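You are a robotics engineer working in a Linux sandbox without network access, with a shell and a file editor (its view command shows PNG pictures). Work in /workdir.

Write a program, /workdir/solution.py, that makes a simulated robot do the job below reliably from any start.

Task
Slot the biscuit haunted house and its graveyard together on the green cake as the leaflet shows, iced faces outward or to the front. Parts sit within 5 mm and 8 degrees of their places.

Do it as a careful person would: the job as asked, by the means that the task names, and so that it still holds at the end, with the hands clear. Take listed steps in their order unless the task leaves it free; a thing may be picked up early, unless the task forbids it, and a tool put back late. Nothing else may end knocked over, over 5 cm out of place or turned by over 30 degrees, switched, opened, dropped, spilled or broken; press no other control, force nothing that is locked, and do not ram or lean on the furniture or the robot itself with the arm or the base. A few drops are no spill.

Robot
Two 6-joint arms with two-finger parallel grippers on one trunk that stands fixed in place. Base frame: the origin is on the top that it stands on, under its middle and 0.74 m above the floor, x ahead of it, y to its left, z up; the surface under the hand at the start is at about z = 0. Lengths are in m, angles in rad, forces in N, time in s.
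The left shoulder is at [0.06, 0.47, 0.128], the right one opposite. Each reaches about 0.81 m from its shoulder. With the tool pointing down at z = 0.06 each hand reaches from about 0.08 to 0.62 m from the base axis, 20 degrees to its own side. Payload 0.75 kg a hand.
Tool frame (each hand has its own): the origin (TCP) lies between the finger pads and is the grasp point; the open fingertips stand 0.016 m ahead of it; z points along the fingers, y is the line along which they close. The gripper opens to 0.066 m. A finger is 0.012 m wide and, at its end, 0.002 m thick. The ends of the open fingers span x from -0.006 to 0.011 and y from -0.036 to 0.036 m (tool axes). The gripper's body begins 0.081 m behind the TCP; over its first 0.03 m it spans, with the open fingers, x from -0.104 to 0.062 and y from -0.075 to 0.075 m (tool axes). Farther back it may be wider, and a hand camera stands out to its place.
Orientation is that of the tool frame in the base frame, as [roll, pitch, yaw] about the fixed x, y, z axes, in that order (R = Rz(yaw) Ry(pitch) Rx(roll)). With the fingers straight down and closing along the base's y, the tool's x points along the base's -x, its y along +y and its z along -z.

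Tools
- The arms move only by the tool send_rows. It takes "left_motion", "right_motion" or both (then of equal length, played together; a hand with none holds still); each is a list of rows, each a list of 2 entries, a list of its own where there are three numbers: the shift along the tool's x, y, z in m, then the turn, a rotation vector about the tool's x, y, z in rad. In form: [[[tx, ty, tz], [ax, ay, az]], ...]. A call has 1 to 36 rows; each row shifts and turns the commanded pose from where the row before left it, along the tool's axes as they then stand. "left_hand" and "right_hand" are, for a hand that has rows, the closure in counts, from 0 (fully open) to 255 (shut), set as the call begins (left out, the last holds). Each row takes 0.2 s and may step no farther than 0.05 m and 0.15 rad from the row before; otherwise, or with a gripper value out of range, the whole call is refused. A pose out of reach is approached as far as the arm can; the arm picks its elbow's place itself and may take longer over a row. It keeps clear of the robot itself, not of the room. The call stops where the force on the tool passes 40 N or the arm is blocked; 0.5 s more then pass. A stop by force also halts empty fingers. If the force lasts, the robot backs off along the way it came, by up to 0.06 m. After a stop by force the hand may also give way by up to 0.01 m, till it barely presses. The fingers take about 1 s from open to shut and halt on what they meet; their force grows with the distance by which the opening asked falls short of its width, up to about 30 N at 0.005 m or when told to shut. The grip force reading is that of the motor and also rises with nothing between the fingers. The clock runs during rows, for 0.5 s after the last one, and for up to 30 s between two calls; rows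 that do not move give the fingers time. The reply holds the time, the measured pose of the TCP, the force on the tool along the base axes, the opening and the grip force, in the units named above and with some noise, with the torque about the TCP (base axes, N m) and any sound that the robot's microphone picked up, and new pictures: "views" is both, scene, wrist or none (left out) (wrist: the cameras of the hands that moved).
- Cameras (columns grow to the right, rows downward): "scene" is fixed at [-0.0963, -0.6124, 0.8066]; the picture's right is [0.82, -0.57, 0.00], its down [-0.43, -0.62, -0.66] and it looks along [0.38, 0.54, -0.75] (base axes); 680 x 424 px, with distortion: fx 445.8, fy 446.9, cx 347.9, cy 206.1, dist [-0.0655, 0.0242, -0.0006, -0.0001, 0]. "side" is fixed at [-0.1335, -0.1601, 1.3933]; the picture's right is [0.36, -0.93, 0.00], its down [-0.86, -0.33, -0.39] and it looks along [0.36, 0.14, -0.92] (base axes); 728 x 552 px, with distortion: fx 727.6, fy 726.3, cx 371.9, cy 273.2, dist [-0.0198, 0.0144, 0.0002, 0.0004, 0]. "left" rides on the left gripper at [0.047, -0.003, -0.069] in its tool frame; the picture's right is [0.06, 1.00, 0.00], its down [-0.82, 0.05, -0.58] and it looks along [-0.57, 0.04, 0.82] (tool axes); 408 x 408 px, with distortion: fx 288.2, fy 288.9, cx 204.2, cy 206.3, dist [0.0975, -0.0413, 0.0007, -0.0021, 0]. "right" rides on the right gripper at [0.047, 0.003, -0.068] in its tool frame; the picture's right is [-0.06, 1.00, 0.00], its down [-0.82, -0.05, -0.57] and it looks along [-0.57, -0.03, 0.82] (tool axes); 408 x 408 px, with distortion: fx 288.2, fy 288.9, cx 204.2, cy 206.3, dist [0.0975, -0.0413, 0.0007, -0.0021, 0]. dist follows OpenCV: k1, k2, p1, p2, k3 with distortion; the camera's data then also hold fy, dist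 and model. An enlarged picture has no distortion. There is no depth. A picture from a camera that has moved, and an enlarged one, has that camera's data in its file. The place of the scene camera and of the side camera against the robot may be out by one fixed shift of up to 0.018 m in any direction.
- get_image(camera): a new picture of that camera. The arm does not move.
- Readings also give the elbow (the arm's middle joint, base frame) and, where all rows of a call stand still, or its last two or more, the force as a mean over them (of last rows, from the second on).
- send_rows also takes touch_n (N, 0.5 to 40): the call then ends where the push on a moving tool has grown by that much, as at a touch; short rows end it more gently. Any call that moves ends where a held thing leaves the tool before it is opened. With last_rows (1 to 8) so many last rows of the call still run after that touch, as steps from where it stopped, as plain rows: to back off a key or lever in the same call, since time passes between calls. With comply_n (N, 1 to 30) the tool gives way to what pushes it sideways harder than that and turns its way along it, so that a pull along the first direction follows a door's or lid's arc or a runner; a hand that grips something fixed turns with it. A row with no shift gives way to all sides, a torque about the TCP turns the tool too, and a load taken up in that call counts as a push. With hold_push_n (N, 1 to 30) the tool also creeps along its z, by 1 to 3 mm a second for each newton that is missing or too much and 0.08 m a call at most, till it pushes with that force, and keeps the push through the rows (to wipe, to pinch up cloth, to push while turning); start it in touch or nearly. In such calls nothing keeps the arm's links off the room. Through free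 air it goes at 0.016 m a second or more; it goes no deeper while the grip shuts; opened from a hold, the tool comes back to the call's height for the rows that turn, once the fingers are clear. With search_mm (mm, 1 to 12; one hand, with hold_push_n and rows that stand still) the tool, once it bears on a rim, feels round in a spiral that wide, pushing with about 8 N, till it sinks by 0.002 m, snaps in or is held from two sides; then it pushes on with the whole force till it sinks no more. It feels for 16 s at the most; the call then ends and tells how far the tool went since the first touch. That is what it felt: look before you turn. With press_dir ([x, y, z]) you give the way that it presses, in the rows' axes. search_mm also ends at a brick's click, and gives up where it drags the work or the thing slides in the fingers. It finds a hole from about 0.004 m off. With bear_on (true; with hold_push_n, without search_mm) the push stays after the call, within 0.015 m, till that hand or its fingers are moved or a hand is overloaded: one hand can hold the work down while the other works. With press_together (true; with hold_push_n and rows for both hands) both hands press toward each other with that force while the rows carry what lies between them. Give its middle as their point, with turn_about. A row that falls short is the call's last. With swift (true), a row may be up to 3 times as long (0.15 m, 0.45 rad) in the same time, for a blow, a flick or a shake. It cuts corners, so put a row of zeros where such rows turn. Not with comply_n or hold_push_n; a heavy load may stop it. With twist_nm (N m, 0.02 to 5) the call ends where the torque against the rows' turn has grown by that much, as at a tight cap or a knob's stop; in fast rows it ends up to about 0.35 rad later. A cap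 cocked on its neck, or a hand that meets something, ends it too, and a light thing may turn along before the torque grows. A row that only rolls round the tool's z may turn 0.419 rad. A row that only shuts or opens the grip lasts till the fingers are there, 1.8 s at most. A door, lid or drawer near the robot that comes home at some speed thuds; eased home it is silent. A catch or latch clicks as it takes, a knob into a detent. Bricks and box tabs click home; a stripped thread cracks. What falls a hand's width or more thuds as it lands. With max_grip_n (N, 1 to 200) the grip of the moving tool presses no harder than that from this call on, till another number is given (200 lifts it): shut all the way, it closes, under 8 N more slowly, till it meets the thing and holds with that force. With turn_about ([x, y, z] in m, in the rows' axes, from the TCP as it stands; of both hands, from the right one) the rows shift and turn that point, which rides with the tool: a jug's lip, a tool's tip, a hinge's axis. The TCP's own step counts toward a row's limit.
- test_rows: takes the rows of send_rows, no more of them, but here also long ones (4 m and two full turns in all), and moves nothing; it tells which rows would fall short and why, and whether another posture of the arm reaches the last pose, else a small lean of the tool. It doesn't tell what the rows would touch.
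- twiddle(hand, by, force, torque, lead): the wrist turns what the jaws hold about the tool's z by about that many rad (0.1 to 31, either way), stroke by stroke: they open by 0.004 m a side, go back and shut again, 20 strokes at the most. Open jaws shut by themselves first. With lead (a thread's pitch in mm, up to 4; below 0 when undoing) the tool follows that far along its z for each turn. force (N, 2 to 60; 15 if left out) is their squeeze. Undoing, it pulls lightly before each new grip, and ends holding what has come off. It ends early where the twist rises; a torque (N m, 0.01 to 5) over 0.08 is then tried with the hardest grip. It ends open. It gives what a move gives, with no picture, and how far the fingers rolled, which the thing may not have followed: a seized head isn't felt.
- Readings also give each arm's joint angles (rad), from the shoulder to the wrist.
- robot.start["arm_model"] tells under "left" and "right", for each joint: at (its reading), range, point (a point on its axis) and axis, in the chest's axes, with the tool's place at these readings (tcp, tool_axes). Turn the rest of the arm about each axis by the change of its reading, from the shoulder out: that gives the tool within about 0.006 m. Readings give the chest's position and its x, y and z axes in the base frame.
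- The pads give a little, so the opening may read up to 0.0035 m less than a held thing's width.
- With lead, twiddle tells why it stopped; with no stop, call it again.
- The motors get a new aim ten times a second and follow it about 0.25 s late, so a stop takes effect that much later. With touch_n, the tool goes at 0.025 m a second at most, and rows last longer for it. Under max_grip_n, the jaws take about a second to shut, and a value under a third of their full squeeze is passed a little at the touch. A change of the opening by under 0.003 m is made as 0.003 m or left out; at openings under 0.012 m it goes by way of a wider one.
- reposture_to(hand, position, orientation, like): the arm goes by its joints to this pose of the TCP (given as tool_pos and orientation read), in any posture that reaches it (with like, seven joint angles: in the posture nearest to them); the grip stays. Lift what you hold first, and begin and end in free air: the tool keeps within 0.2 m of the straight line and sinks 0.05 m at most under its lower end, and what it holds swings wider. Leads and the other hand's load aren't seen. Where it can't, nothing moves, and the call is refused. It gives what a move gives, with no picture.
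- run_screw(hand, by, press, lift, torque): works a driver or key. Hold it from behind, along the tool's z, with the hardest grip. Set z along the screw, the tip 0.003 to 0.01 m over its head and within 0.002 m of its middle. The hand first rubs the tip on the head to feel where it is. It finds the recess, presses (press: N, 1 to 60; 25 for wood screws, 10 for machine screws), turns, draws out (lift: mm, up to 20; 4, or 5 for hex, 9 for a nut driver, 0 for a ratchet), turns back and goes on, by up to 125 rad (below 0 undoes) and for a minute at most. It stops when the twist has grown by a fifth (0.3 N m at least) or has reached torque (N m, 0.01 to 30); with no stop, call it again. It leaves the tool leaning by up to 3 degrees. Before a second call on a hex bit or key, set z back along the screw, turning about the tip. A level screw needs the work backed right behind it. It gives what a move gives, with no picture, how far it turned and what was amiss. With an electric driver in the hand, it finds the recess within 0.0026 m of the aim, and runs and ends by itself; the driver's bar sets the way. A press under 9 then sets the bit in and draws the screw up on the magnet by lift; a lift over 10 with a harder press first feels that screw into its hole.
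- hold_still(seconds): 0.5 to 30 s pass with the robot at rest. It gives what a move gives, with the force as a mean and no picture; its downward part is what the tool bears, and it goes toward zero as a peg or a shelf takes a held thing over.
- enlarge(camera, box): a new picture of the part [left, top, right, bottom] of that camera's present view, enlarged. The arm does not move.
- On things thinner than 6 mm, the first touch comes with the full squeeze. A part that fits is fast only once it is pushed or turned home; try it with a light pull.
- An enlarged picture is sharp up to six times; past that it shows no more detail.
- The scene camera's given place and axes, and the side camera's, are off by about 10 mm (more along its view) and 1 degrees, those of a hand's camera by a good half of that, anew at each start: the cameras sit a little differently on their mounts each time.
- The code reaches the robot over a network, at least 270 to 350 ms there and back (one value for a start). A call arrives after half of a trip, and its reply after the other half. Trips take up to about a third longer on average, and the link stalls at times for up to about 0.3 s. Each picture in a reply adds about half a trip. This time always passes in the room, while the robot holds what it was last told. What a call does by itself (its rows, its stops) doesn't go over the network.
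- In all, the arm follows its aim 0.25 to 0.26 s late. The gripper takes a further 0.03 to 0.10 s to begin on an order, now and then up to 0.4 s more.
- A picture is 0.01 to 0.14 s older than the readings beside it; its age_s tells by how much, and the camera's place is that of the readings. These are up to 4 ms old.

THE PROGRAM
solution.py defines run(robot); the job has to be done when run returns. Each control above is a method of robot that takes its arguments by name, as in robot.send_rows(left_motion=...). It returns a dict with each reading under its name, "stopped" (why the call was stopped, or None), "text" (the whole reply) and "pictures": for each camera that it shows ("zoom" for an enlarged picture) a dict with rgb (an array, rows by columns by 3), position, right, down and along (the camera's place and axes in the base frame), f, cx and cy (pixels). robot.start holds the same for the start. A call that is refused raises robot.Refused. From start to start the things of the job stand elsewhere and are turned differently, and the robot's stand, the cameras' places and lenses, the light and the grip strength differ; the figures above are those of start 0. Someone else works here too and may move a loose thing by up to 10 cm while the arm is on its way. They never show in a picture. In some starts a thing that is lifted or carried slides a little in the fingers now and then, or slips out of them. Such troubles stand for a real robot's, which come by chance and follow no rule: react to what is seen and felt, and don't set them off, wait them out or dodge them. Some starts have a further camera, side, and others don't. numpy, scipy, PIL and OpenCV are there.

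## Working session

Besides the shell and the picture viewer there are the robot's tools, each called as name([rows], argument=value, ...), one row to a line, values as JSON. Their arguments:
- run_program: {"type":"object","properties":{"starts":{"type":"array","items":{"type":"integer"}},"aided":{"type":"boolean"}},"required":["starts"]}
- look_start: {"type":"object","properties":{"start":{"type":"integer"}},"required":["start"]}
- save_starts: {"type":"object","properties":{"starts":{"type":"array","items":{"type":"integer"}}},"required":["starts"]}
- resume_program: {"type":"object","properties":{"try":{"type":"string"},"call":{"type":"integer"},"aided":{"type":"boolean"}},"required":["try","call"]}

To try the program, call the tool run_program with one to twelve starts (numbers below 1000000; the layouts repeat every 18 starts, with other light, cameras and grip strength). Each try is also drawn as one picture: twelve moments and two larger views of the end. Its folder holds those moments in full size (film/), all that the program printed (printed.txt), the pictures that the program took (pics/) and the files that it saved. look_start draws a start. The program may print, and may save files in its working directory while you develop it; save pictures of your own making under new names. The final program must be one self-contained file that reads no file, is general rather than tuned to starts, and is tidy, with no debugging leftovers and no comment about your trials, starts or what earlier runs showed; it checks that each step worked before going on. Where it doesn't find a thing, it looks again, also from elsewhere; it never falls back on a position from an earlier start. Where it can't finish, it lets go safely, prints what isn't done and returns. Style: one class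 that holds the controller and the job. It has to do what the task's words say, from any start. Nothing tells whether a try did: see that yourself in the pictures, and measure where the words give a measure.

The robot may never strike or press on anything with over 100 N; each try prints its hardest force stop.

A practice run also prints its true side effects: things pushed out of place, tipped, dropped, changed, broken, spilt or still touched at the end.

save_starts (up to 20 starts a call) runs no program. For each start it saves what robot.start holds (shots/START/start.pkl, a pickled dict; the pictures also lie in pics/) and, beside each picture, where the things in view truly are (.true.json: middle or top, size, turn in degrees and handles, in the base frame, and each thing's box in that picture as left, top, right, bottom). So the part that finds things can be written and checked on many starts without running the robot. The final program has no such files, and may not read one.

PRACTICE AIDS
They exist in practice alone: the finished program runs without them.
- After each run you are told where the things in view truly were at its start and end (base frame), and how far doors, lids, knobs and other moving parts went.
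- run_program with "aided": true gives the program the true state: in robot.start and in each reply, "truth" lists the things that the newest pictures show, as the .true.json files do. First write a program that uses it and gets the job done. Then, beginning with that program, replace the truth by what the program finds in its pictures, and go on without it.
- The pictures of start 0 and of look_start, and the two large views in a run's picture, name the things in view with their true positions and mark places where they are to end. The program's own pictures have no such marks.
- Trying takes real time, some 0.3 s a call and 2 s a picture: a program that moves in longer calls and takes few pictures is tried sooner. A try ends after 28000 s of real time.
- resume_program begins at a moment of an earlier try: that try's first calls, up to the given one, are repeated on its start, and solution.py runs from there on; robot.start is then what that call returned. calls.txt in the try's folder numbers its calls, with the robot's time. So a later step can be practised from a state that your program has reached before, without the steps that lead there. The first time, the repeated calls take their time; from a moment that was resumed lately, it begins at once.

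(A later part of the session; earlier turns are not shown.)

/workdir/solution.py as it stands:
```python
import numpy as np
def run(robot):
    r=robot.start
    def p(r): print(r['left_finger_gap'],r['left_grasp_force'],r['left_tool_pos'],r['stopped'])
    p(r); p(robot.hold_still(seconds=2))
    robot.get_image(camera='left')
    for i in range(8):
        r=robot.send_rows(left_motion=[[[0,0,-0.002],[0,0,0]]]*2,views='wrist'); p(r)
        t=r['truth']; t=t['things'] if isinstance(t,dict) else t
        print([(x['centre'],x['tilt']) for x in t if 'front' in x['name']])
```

```bash
cd /workdir; ls dev dev/src; wc -l dev/src/*; cat dev/build.sh; cat dev/x5.py
```

```text
dev:
ba.py
build.sh
cakefit.py
cakeviews.pkl
cakex.npy
calib.py
cals
cv2.pkl
dbg.py
ef.py
fitout.py
fixed.pkl
fric.py
kin.py
kin2.py
lg.sh
lib.py
mlib.py
show.py
sim.py
src
src_old
t1.py
t2.py
vt.py
x1.py
x2.py
x3.py
x4.py
x5.py
x_cal.py
x_util.py

dev/src:
0_head.py
a_math.py
b_shapes.py
c_vision.py
d_kit.py
e_hand.py
m_motion.py
n_look.py
p_job.py
q_steps.py
   16 dev/src/0_head.py
  173 dev/src/a_math.py
  125 dev/src/b_shapes.py
  204 dev/src/c_vision.py
  126 dev/src/d_kit.py
   75 dev/src/e_hand.py
  250 dev/src/m_motion.py
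  240 dev/src/n_look.py
   97 dev/src/p_job.py
  207 dev/src/q_steps.py
 1513 total
#!/bin/bash
# usage: build.sh [experiment.py]  -> /workdir/solution.py
cd /workdir/dev
cat src/*.py > /workdir/solution.py
if [ -n "$1" ]; then cat dbg.py "$@" >> /workdir/solution.py; fi
python -m py_compile /workdir/solution.py && wc -l /workdir/solution.py
def run(robot):
    b = make(robot)
    try:
        b.learn_arms()
        for arm in b.arms: b.find_rack(arm)
        for place in LEAFLET:
            if place.kind != 'pumpkin':
                b.note('=====', place.kind); b.fill(place)
        b.recover()
        for arm in b.arms: b.park(arm)
    except Exception: traceback.print_exc(file=_LOG); print(traceback.format_exc()[-600:])
    finish(b)
```

```bash
cd /workdir/dev/src; cat 0_head* a_math* b_shapes* c_vision*
```

```text
"""Builds the biscuit haunted house and its graveyard on the green cake.

The hands' cameras and joints are calibrated on the cake. Each part is then found by its edges,
pinched lightly, handed to the other arm if need be, and lowered into its place while the free
hand's camera watches.
"""
import math
from types import SimpleNamespace as Record

import cv2
import numpy as np
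from scipy.sparse.csgraph import dijkstra
from scipy.spatial.transform import Rotation

MM = 0.001
DEG = math.pi / 180


# ---------------------------------------------------------------- rigid motions
# A pose is a 4 x 4 matrix. Most functions here also take stacks of poses or angles.

X, Y, Z = np.eye(3)
HERE = np.eye(4)


def length(v):
    return np.linalg.norm(v, axis=-1)


def unit(v):
    return v / (length(v)[..., None] + 1e-12)


def about(axis, angle):
    x, y, z = axis
    K = np.array([[0, -z, y], [z, 0, -x], [-y, x, 0]])
    angle = np.asarray(angle)[..., None, None]
    return np.eye(3) + np.sin(angle) * K + (1 - np.cos(angle)) * (K @ K)


def turn(vector):
    return cv2.Rodrigues(np.asarray(vector, float))[0]


def turn_vector(R):
    s = 0.5 * np.array([R[2, 1] - R[1, 2], R[0, 2] - R[2, 0], R[1, 0] - R[0, 1]])
    sine, cosine = np.linalg.norm(s), 0.5 * (np.trace(R) - 1)
    if cosine < -0.99:
        return Rotation.from_matrix(R).as_rotvec()
    return s * np.arctan2(sine, cosine) / sine if sine > 1e-12 else s


def pose(position=(0, 0, 0), R=np.eye(3)):
    position = np.asarray(position, float)
    T = np.zeros(np.broadcast_shapes(position.shape[:-1], R.shape[:-2]) + (4, 4))
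    T[..., :3, :3], T[..., :3, 3], T[..., 3, 3] = R, position, 1
    return T


def spin(axis, angle):
    return pose(R=about(axis, angle))


def flat_pose(x, y, z, yaw):
    return pose((x, y, z), about(Z, yaw))


def yaw_of(T):
    return np.arctan2(T[1, 0], T[0, 0])


def invert(T):
    R = T[..., :3, :3].swapaxes(-1, -2)
    return pose(-(R @ T[..., :3, 3:])[..., 0], R)


def apply(T, points):
    points = np.asarray(points, float)
    origin = T[..., None, :3, 3] if T.ndim > 2 and points.ndim > 1 else T[..., :3, 3]
    return points @ T[..., :3, :3].swapaxes(-1, -2) + origin


def twist(x):
    """The pose that shifts by x[:3] and turns by the rotation vector x[3:]."""
    return pose(x[:3], turn(x[3:6]))


def untwist(T):
    return np.r_[T[:3, 3], turn_vector(T[:3, :3])]


def shifted(T, by):
    return pose(by) @ T


def turned_at(point, motion):
    """The same turn, made about another point."""
    return pose(point) @ motion @ pose(-np.asarray(point))


def blend(A, B, t):
    R = A[:3, :3] @ turn(t * turn_vector(A[:3, :3].T @ B[:3, :3]))
    return pose(A[:3, 3] + t * (B[:3, 3] - A[:3, 3]), R)


def apart(A, B, point=(0, 0, 0)):
    """Distance (at a point that rides with them) and angle between two poses."""
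    return length(apply(A, point) - apply(B, point)), length(turn_vector(A[:3, :3].T @ B[:3, :3]))


def short_of(value, wanted, scale):
    """A cost that is nil from the wanted value up, and one at a scale's length below it."""
    return (np.maximum(wanted - value, 0) / scale) ** 2


# ---------------------------------------------------------------- the arm

UPPER_ARM = np.array([0.05955, 0.0, 0.3])
KINK = math.atan2(UPPER_ARM[0], UPPER_ARM[2])
FOREARM, HAND = 0.3, 0.1998
JOINT_LOW = np.array([-2.2, -1.4, 0.45, -2.6, 0.2, -3.05])
JOINT_HIGH = np.array([2.2, 1.22, 3.10, 2.6, 2.199, 3.05])
JOINT_SETS = np.array([[(k >> bit) & 1 for bit in range(6)] for k in range(1, 64)], float)
JOINT_TRAVEL = np.array([0.45, 0.4, 0.3, 0.15, 0.15, 0.08])
NUDGE_NOISE = 1e-3 * np.array([0.4, 1.5, 1.0, 0.5, 0.5, 0.5])
ARM_SPREAD = np.array([0.02, 0.02, 0.02, 0.06, 0.06, 0.06] + [0.005] * 6 + [0.002] * 3)
VIEW_SPREAD = np.array([0.2 * MM] * 3 + [0.0006] * 3)


def frames(q):
    """The poses of the upper arm, the forearm and the tool, seen from the shoulder."""
    upper = about(Z, q[..., 0]) @ about(Y, q[..., 1])
    fore = upper @ about(Y, q[..., 2])
    hand = fore @ about(Z, q[..., 3]) @ about(Y, q[..., 4]) @ about(Z, q[..., 5])
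    elbow = upper @ UPPER_ARM
    return (pose(R=upper @ about(Y, KINK)), pose(elbow, fore),
            pose(elbow + FOREARM * fore[..., 2] + HAND * hand[..., 2], hand))


def chain(q):
    """The tool's pose, a point on each joint's axis, and the axes."""
    _, fore, T = frames(q)
    elbow, wrist, level = fore[:3, 3], apply(fore, FOREARM * Z), fore[:3, 1]
    axes = np.array([Z, level, level, fore[:3, 2], fore[:3, :3] @ about(Z, q[3])[:, 1], T[:3, 2]])
    return T, np.array([np.zeros(3), np.zeros(3), elbow, wrist, wrist, wrist]), axes


def joints_for(T):
    """Joint angles (elbow up) for a tool pose seen from the shoulder; stretched if too far."""
    x, y, z = np.moveaxis(T[..., :3, 3] - HAND * T[..., :3, 2], -1, 0)
    upper = length(UPPER_ARM)
    c = np.clip((x * x + y * y + z * z - upper ** 2 - FOREARM ** 2) / (2 * upper * FOREARM), -1, 1)
    waist, bend = np.arctan2(y, x), np.arccos(c)
    lean = np.arctan2(np.hypot(x, y), z) - np.arctan2(FOREARM * np.sin(bend), upper + FOREARM * c)
    R = about(Y, -lean - bend) @ about(Z, -waist) @ T[..., :3, :3]
    return np.stack([waist, lean - KINK, bend + KINK, np.arctan2(R[..., 1, 2], R[..., 0, 2]),
                     np.arccos(np.clip(R[..., 2, 2], -1, 1)), np.arctan2(R[..., 2, 1], -R[..., 2, 0])], -1)


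def jacobian(q, point=(0, 0, 0)):
    """How a point that rides with the tool moves, and how the tool turns, with each joint."""
    T, points, axes = chain(q)
    return np.vstack([np.cross(axes, apply(T, point) - points).T, axes.T])


def spare_travel(q):
    """How far the joint that is nearest to its limit can still go."""
    return np.minimum(q - JOINT_LOW, JOINT_HIGH - q).min(axis=-1)


def eased(count):
    """Shares of a way, in steps that begin and end gently."""
    t = np.arange(1, count + 1) / count
    return t - 0.8 * np.sin(2 * math.pi * t) / (2 * math.pi)


def give(q):
    """How far a joint's aim lies from its angle at rest (sag under the arm's weight), and by how
    much more when it just moves (friction), rad."""
    T, points, axes = chain(q)
    masses = ((0.8, 2, 0.65 * points[2]), (0.75, 3, 0.4 * points[2] + 0.6 * points[3]),
              (0.9, 6, points[3] + 0.1 * T[:3, 2] - 0.015 * T[:3, 0]))
    torque = np.zeros(6)
    for mass, carried_by, centre in masses:
        lever, a = centre - points[:carried_by], axes[:carried_by]
        torque[:carried_by] += 9.81 * mass * (a[:, 1] * lever[:, 0] - a[:, 0] * lever[:, 1])
    sag = np.array([0.0, -2.0, -0.7, -7.0, -12.0, -20.0]) * torque
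    friction = np.array([3.0, 4.5 + 1.7 * abs(torque[1]), 4.5, 3.0, 4.0, 3.0])
    return 1e-3 * sag, 1e-3 * friction


# ---------------------------------------------------------------- shapes
# A shape is an outline in its own x-y plane, given a thickness along its z. A solid is a pair of
# a shape and its pose. What moves is also stood in for by balls: rows of centre and radius.

def rectangle(x0, x1, y0, y1, radius=0.0):
    """An anticlockwise outline, with round corners if a radius is given."""
    if not radius:
        return np.array([(x0, y0), (x1, y0), (x1, y1), (x0, y1)], float)
    centres = rectangle(x0 + radius, x1 - radius, y0 + radius, y1 - radius)
    angles = (np.arange(4)[:, None] + 2 + np.linspace(0, 1, 6)) * math.pi / 2
    return (centres[:, None] + radius * np.stack([np.cos(angles), np.sin(angles)], -1)).reshape(-1, 2)


def circle(x, y, radius, corners=16):
    angles = np.arange(corners) * 2 * math.pi / corners
    return np.c_[x + radius * np.cos(angles), y + radius * np.sin(angles)]


def mirrored(half):
    """The whole outline from its right half, which runs upward."""
    half = np.array(half, float)
    return np.vstack([half, half[half[:, 0] != 0][::-1] * (-1, 1)])


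def along(outline, spacing):
    """Points spread along the sides of an outline, and the direction of each."""
    points, ways = [], []
    for a, b in zip(outline, np.roll(outline, -1, axis=0)):
        count = max(1, round(length(b - a) / spacing))
        points += [a + (b - a) * (k + 0.5) / count for k in range(count)]
        ways += [unit(b - a)] * count
    return np.array(points), np.array(ways)


def rim(outline, z, slopes, spacing=4.0, crease=1.0, contour=1.0):
    """Edge samples round an outline (mm) at the height z. Each row holds the point, the edge's
    direction, the normals of the two faces that meet there (slopes: degrees from z outward),
    and how plainly the edge shows as a crease between them and as a contour."""
    points, ways = along(outline, spacing)
    one = np.ones(len(points))
    outward = np.c_[ways[:, 1], -ways[:, 0], 0 * one]
    normals = [math.cos(a * DEG) * Z + math.sin(a * DEG) * outward for a in slopes]
    return np.c_[points * MM, z * MM * one, ways, 0 * one, *normals, crease * one, contour * one]


def prism(outline, low, high, edges=None):
    """A shape from an outline and its reach along z, all in mm."""
    cell = max(0.5, np.ptp(outline, axis=0).max() / 400)
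    corner = outline.min(axis=0) - 60
    size = np.ceil((outline.max(axis=0) + 60 - corner) / cell).astype(int)
    solid = np.zeros(size[::-1], np.uint8)
    cv2.fillPoly(solid, [np.round((outline - corner) / cell * 16).astype(np.int32)], 1, shift=4)
    outside = cv2.distanceTransform(1 - solid, cv2.DIST_L2, cv2.DIST_MASK_PRECISE)
    inside = cv2.distanceTransform(solid, cv2.DIST_L2, cv2.DIST_MASK_PRECISE)
    box = np.array([[*outline.min(axis=0), low], [*outline.max(axis=0), high]]) * MM
    return Record(outline=outline * MM, box=box, middle=box.mean(axis=0), edges=edges, round=False,
                  field=(outside - np.maximum(inside - 1, 0)) * cell * MM, corner=corner * MM, cell=cell * MM)


def block(x0, x1, y0, y1, z0, z1):
    return prism(rectangle(x0, x1, y0, y1), z0, z1)


def balls_of(shape, size, extra=0.0):
    """Balls of about this size (mm) that fill a block, each grown by the extra."""
    counts = np.maximum(np.round((shape.box[1] - shape.box[0]) / (size * MM)), 1).astype(int)
    cell = (shape.box[1] - shape.box[0]) / counts
    centres = shape.box[0] + (np.indices(counts).reshape(3, -1).T + 0.5) * cell
    return np.c_[centres, np.full(len(centres), 0.36 * length(cell) + extra * MM)]


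def moved_balls(T, balls):
    centres = apply(T, balls[:, :3])
    return np.concatenate([centres, np.broadcast_to(balls[:, 3:], centres.shape[:-1] + (1,))], -1)


def from_outline(shape, points):
    """Signed distance of points from the outline, in the shape's x-y plane."""
    rows, columns = shape.field.shape
    u, v = [(points[..., k] - shape.corner[k]) / shape.cell for k in (0, 1)]
    column, row = np.clip(u, 0, columns - 1), np.clip(v, 0, rows - 1)
    near = shape.field[(row + 0.5).astype(int), (column + 0.5).astype(int)]
    return near + np.hypot(u - column, v - row) * shape.cell


def room_of(balls, solids, enough=0.04):
    """For each set in a stack of balls, its least distance from the solids, up to enough."""
    least = np.full(len(balls), enough)
    if not len(balls):
        return least
    reach = balls[..., 3].max() + enough
    low, high = balls[..., :3].min(axis=(0, 1)), balls[..., :3].max(axis=(0, 1))
    flat = balls.reshape(-1, 4)
    for shape, T in solids:
        middle, half = apply(T, shape.middle), abs(T[:3, :3]) @ (shape.box[1] - shape.middle) + reach
        if np.any(middle - half > high) or np.any(middle + half < low):
            continue
        near = np.flatnonzero(abs(flat[:, 0] - middle[0]) < half[0])
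        for k in (2, 1):
            near = near[abs(flat[near, k] - middle[k]) < half[k]]
        local = (flat[near, :3] - T[:3, 3]) @ T[:3, :3]
        side = from_outline(shape, local)
        deep = np.maximum(shape.box[0, 2] - local[:, 2], local[:, 2] - shape.box[1, 2])
        gap = np.where((side > 0) & (deep > 0), np.hypot(side, deep), np.maximum(side, deep))
        np.minimum.at(least, near // balls.shape[1], gap - flat[near, 3])
    return least


def hidden(solids, eye, points, grow=0.0):
    """Which points lie behind one of the solids, seen from the eye (or each from its own)."""
    result = np.zeros(len(points), bool)
    for shape, T in solids:
        start = (points - T[:3, 3]) @ T[:3, :3]
        ray = (eye - points) @ T[:3, :3] + 1e-12
        a, b = (shape.box[0] - grow - start) / ray, (shape.box[1] + grow - start) / ray
        enter = np.maximum(np.minimum(a, b).max(axis=1), 0)
        leave = np.minimum(np.maximum(a, b).min(axis=1), 1)
        hit = np.flatnonzero((leave > enter) & ~result)
        if len(hit):
            t = enter[hit, None] + (leave - enter)[hit, None] * np.linspace(0, 1, 14)
            inside = from_outline(shape, start[hit, None] + t[..., None] * ray[hit, None])
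            result[hit] = inside.min(axis=1) < grow
    return result


# ---------------------------------------------------------------- pictures

EDGE_NOISE = 0.6
TABLE_X, TABLE_Y = (-0.1, 0.75), (-0.75, 0.75)


def make_view(picture):
    """A picture with its lens and the camera's pose, as they are given."""
    u, _, v = np.linalg.svd(np.array([picture["right"], picture["down"], picture["along"]]).T)
    return Record(rgb=np.asarray(picture["rgb"], np.float32), pose=pose(picture["position"], u @ v), vague=[],
                  focal=np.array([picture["f"], picture.get("fy", picture["f"])]),
                  centre=np.array([picture["cx"], picture["cy"]]) - 0.5,
                  dist=np.array(picture.get("dist", np.zeros(5)), float))


def project(view, points):
    local = (points - view.pose[:3, 3]) @ view.pose[:3, :3]
    depth = np.maximum(local[..., 2], 1e-3)
    x, y = local[..., 0] / depth, local[..., 1] / depth
    if view.dist.any():
        k1, k2, p1, p2 = view.dist[:4]
        r2 = np.minimum(x * x + y * y, 1.5)
        radial = 1 + r2 * (k1 + k2 * r2)
        x, y = (x * radial + 2 * p1 * x * y + p2 * (r2 + 2 * x * x),
                y * radial + 2 * p2 * x * y + p1 * (r2 + 2 * y * y))
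    return np.stack([x, y], -1) * view.focal + view.centre


def rays(view, pixels):
    """The directions in which the camera sees these pixels."""
    K = np.array([[view.focal[0], 0, view.centre[0]], [0, view.focal[1], view.centre[1]], [0, 0, 1]])
    flat = cv2.undistortPoints(np.array(pixels, float).reshape(-1, 1, 2), K, view.dist)[:, 0]
    return unit(np.c_[flat, np.ones(len(flat))] @ view.pose[:3, :3].T)


def in_picture(view, pixels, border=3):
    return ((pixels > border) & (pixels < np.array(view.rgb.shape[1::-1]) - 1 - border)).all(axis=-1)


def sample(image, pixels, border=cv2.BORDER_REPLICATE):
    """The image's values at a two-dimensional array of pixel places."""
    return cv2.remap(image, pixels.astype(np.float32), None, cv2.INTER_LINEAR, borderMode=border)


def greenness(rgb):
    return (rgb[..., 1] - 0.25 * rgb[..., 0] - 0.75 * rgb[..., 2]) / (rgb.sum(axis=-1) / 3 + 30) \
        - 1.5 * np.maximum(rgb[..., 0] - rgb[..., 1], 0) / (rgb.sum(axis=-1) / 3 + 30)


def from_above(view, image, height, cell=4 * MM):
    """The image laid on the level plane at this height; rows run along x, columns along y."""
    x, y = np.meshgrid(np.arange(*TABLE_X, cell), np.arange(*TABLE_Y, cell), indexing="ij")
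    ground = np.stack([x, y, np.full_like(x, height)], -1)
    return sample(image, project(view, ground), cv2.BORDER_CONSTANT), ground


def match_slab(mask, ground, shape, yaws):
    """The level pose at which a slab's top best covers the mask, with a bare band round it."""
    cell = ground[1, 0, 0] - ground[0, 0, 0]
    half = int(np.linalg.norm(shape.outline, axis=1).max() / cell) + 8
    steps = np.arange(-half, half + 1) * cell
    around = np.stack([*np.meshgrid(steps, steps, indexing="ij"), np.zeros((len(steps),) * 2)], -1)
    best = (-np.inf, None)
    for yaw in yaws:
        edge = from_outline(shape, around @ about(Z, yaw))
        stencil = ((edge < 0) - 1.0 * ((edge > 4 * MM) & (edge < 20 * MM))) / (edge < 0).sum()
        score = cv2.filter2D(mask, -1, stencil.astype(np.float32), borderType=cv2.BORDER_CONSTANT)
        spot = np.unravel_index(score.argmax(), score.shape)
        if score[spot] > best[0]:
            best = (score[spot], flat_pose(*ground[spot], yaw))
    return best


# ---------------------------------------------------------------- fitting edges

def facing_edges(shape, eye):
    """Rows of point, direction and weight for the edges that face an eye in the shape's frame."""
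    edges = shape.edges
    sight = unit(eye - edges[:, :3])
    if shape.round:
        keep = abs((edges[:, 3:] * sight).sum(axis=1)) < 0.045
        return np.c_[edges[:, :3], unit(np.cross(edges[:, 3:], sight)), np.ones(len(edges))][keep]
    one, other = (edges[:, 6:9] * sight).sum(axis=1), (edges[:, 9:12] * sight).sum(axis=1)
    weight = np.where(np.minimum(one, other) < 0, edges[:, 13], edges[:, 12])
    keep = (np.maximum(one, other) > 0.05) & (weight > 0) & (abs((edges[:, 3:6] * sight).sum(axis=1)) < 0.97)
    return np.c_[edges[:, :6], weight][keep]


def visible_edges(view, members, T, solids=()):
    """The edge samples of some solids that the camera should see, in the frame T: points,
    directions, weights. Other solids hide what is behind them, the view's vague ones with a margin."""
    eye, rows = view.pose[:3, 3], []
    for shape, U in members:
        edges = facing_edges(shape, apply(invert(U), eye))
        rows.append(np.c_[apply(U, edges[:, :3]), edges[:, 3:6] @ U[:3, :3].T, edges[:, 6]])
    edges = np.vstack(rows)
    edges = edges[in_picture(view, project(view, edges[:, :3]))]
    edges = edges[~hidden(solids, eye, edges[:, :3], -0.7 * MM)]
    edges = edges[~hidden(view.vague, eye, edges[:, :3], 1.5 * MM)]
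    return apply(invert(T), edges[:, :3]), edges[:, 3:6] @ T[:3, :3], edges[:, 6]


def edge_normals(view, points, ways):
    """Where edge samples fall in the picture, and the normal of each there."""
    pixels = project(view, points)
    tangent = unit(project(view, points + 1e-4 * ways) - pixels)
    return pixels, np.c_[-tangent[:, 1], tangent[:, 0]]


def tones(view):
    """The picture on a scale where a step counts alike in light and in shade."""
    if not hasattr(view, "tones"):
        light = np.log(view.rgb + 25)
        grey = light.mean(axis=2, keepdims=True)
        view.tones = (0.6 * grey + 1.6 * (light - grey)).astype(np.float32)
    return view.tones


def edge_maps(view, blur):
    """For each of eight directions, how clearly an edge with that normal passes each pixel."""
    image = cv2.GaussianBlur(tones(view), (0, 0), 0.9)
    gx, gy = [np.atleast_3d(cv2.Sobel(image, cv2.CV_32F, 1 - k, k, scale=1 / 8)) for k in (0, 1)]
    xx, xy, yy = (gx * gx).sum(axis=2), (gx * gy).sum(axis=2), (gy * gy).sum(axis=2)
    total = xx + yy + 1e-9
    maps = []
    for angle in np.arange(8) * math.pi / 8:
        c, s = math.cos(angle), math.sin(angle)
        share = (c * c * xx + 2 * c * s * xy + s * s * yy) / total
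        maps.append(cv2.GaussianBlur((share * share) ** 2 * total / (total + 0.03 ** 2), (0, 0), blur))
    return np.array(maps)


def search(sights, poses, shifts, blur):
    """The best of all poses, each moved by all shifts. A sight is a view and edge samples."""
    score = np.zeros((len(poses), len(shifts)))
    for view, edges in sights:
        maps, every = edge_maps(view, blur), max(1, len(edges[0]) // 100)
        points, ways, weight = [a[::every] for a in edges]
        for k, T in enumerate(poses if len(points) else ()):
            placed = apply(T, points)
            _, normal = edge_normals(view, placed, ways @ T[:3, :3].T)
            bins = np.round(np.arctan2(normal[:, 1], normal[:, 0]) * 8 / math.pi).astype(int) % 8
            pixels = project(view, placed + shifts[:, None])
            inside = in_picture(view, pixels, 0)
            pixels = (pixels * inside[..., None] + 0.5).astype(int)
            score[k] += (maps[bins, pixels[..., 1], pixels[..., 0]] * inside) @ weight * every
    k, n = np.unravel_index(score.argmax(), score.shape)
    return shifted(poses[k], shifts[n])


def grid(*spans):
    """All sums of one multiple of each step; a span is (step vector, multiples either way)."""
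    points = np.zeros((1, 3))
    for step, count in spans:
        points = (points[:, None] + np.arange(-count, count + 1)[:, None] * step).reshape(-1, 3)
    return points


def nearest_edges(view, pixels, normal, reach):
    """How far along each normal the picture's edge lies (pixels), and how strong it is."""
    steps = np.arange(-reach - 1.5, reach + 1.51, 0.5)
    tangent = normal[:, ::-1] * (1, -1)
    line = pixels[:, None] + steps[:, None] * normal[:, None]
    profile = sum(sample(tones(view), line + k * tangent[:, None]) for k in (-1, 0, 1)) / 3
    slope = np.linalg.norm(profile[:, 2:] - profile[:, :-2], axis=2)
    before, here, after = slope[:, :-2], slope[:, 1:-1], slope[:, 2:]
    steps = steps[2:-2]
    peaks = (here >= before) & (here >= after)
    pick = np.argmax(peaks * here / (here + 0.1) * np.exp(-0.5 * (steps / reach) ** 2), axis=1)
    a, b, c, found = [v[np.arange(len(pick)), pick] for v in (before, here, after, peaks)]
    return steps[pick] + 0.25 * (a - c) / np.minimum(a - 2 * b + c, -1e-9) * found, b * found


def refine(sights, T, spread, reaches=(5, 4, 3, 2, 2), prior=None):
    """Moves a shape's pose till its edges lie on those of the pictures. A sight is (view, edge
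    samples); spread is how far the pose may be from the prior, along and about its own axes.
    Gives the pose, the share of the edges found, and the information about the pose."""
    prior = T if prior is None else prior
    stiffness = np.diag(1 / np.asarray(spread, float) ** 2)
    sights = [(view, edges) for view, edges in sights if len(edges[0]) >= 4]
    if not sights:
        return Record(pose=T, support=0.0, count=0, information=np.zeros((6, 6)))
    for reach in reaches:
        rows = []
        for view, (points, ways, weight) in sights:
            pixels, normal = edge_normals(view, apply(T, points), ways @ T[:3, :3].T)
            offset, strength = nearest_edges(view, pixels, normal, reach)
            slopes = [((project(view, apply(T @ twist(1e-5 * e), points)) - pixels) * normal).sum(axis=1)
                      for e in np.eye(6)]
            clear = strength ** 2 / (strength ** 2 + 0.03 ** 2) * in_picture(view, pixels)
            rows.append(np.c_[np.array(slopes).T / 1e-5, offset, weight, clear])
        J, offset, weight, clear = np.split(np.vstack(rows), [6, 7, 8], axis=1)
        offset, weight, clear = offset[:, 0], weight[:, 0], clear[:, 0]
        drift, step = untwist(invert(prior) @ T), np.zeros(6)
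        for scale in (reach / 2, reach / 3, reach / 4, reach / 4):
            trust = weight * clear / (1 + ((offset - J @ step) / scale) ** 2) ** 2
            information = J.T @ (trust[:, None] * J) / EDGE_NOISE ** 2
            pull = J.T @ (trust * offset) / EDGE_NOISE ** 2 - stiffness @ drift
            step = np.linalg.solve(information + stiffness, pull)
        T = T @ twist(step)
    support = weight @ (clear * (abs(offset - J @ step) < 1.0)) / weight.sum()
    return Record(pose=T, support=support, count=len(weight), information=information)
```

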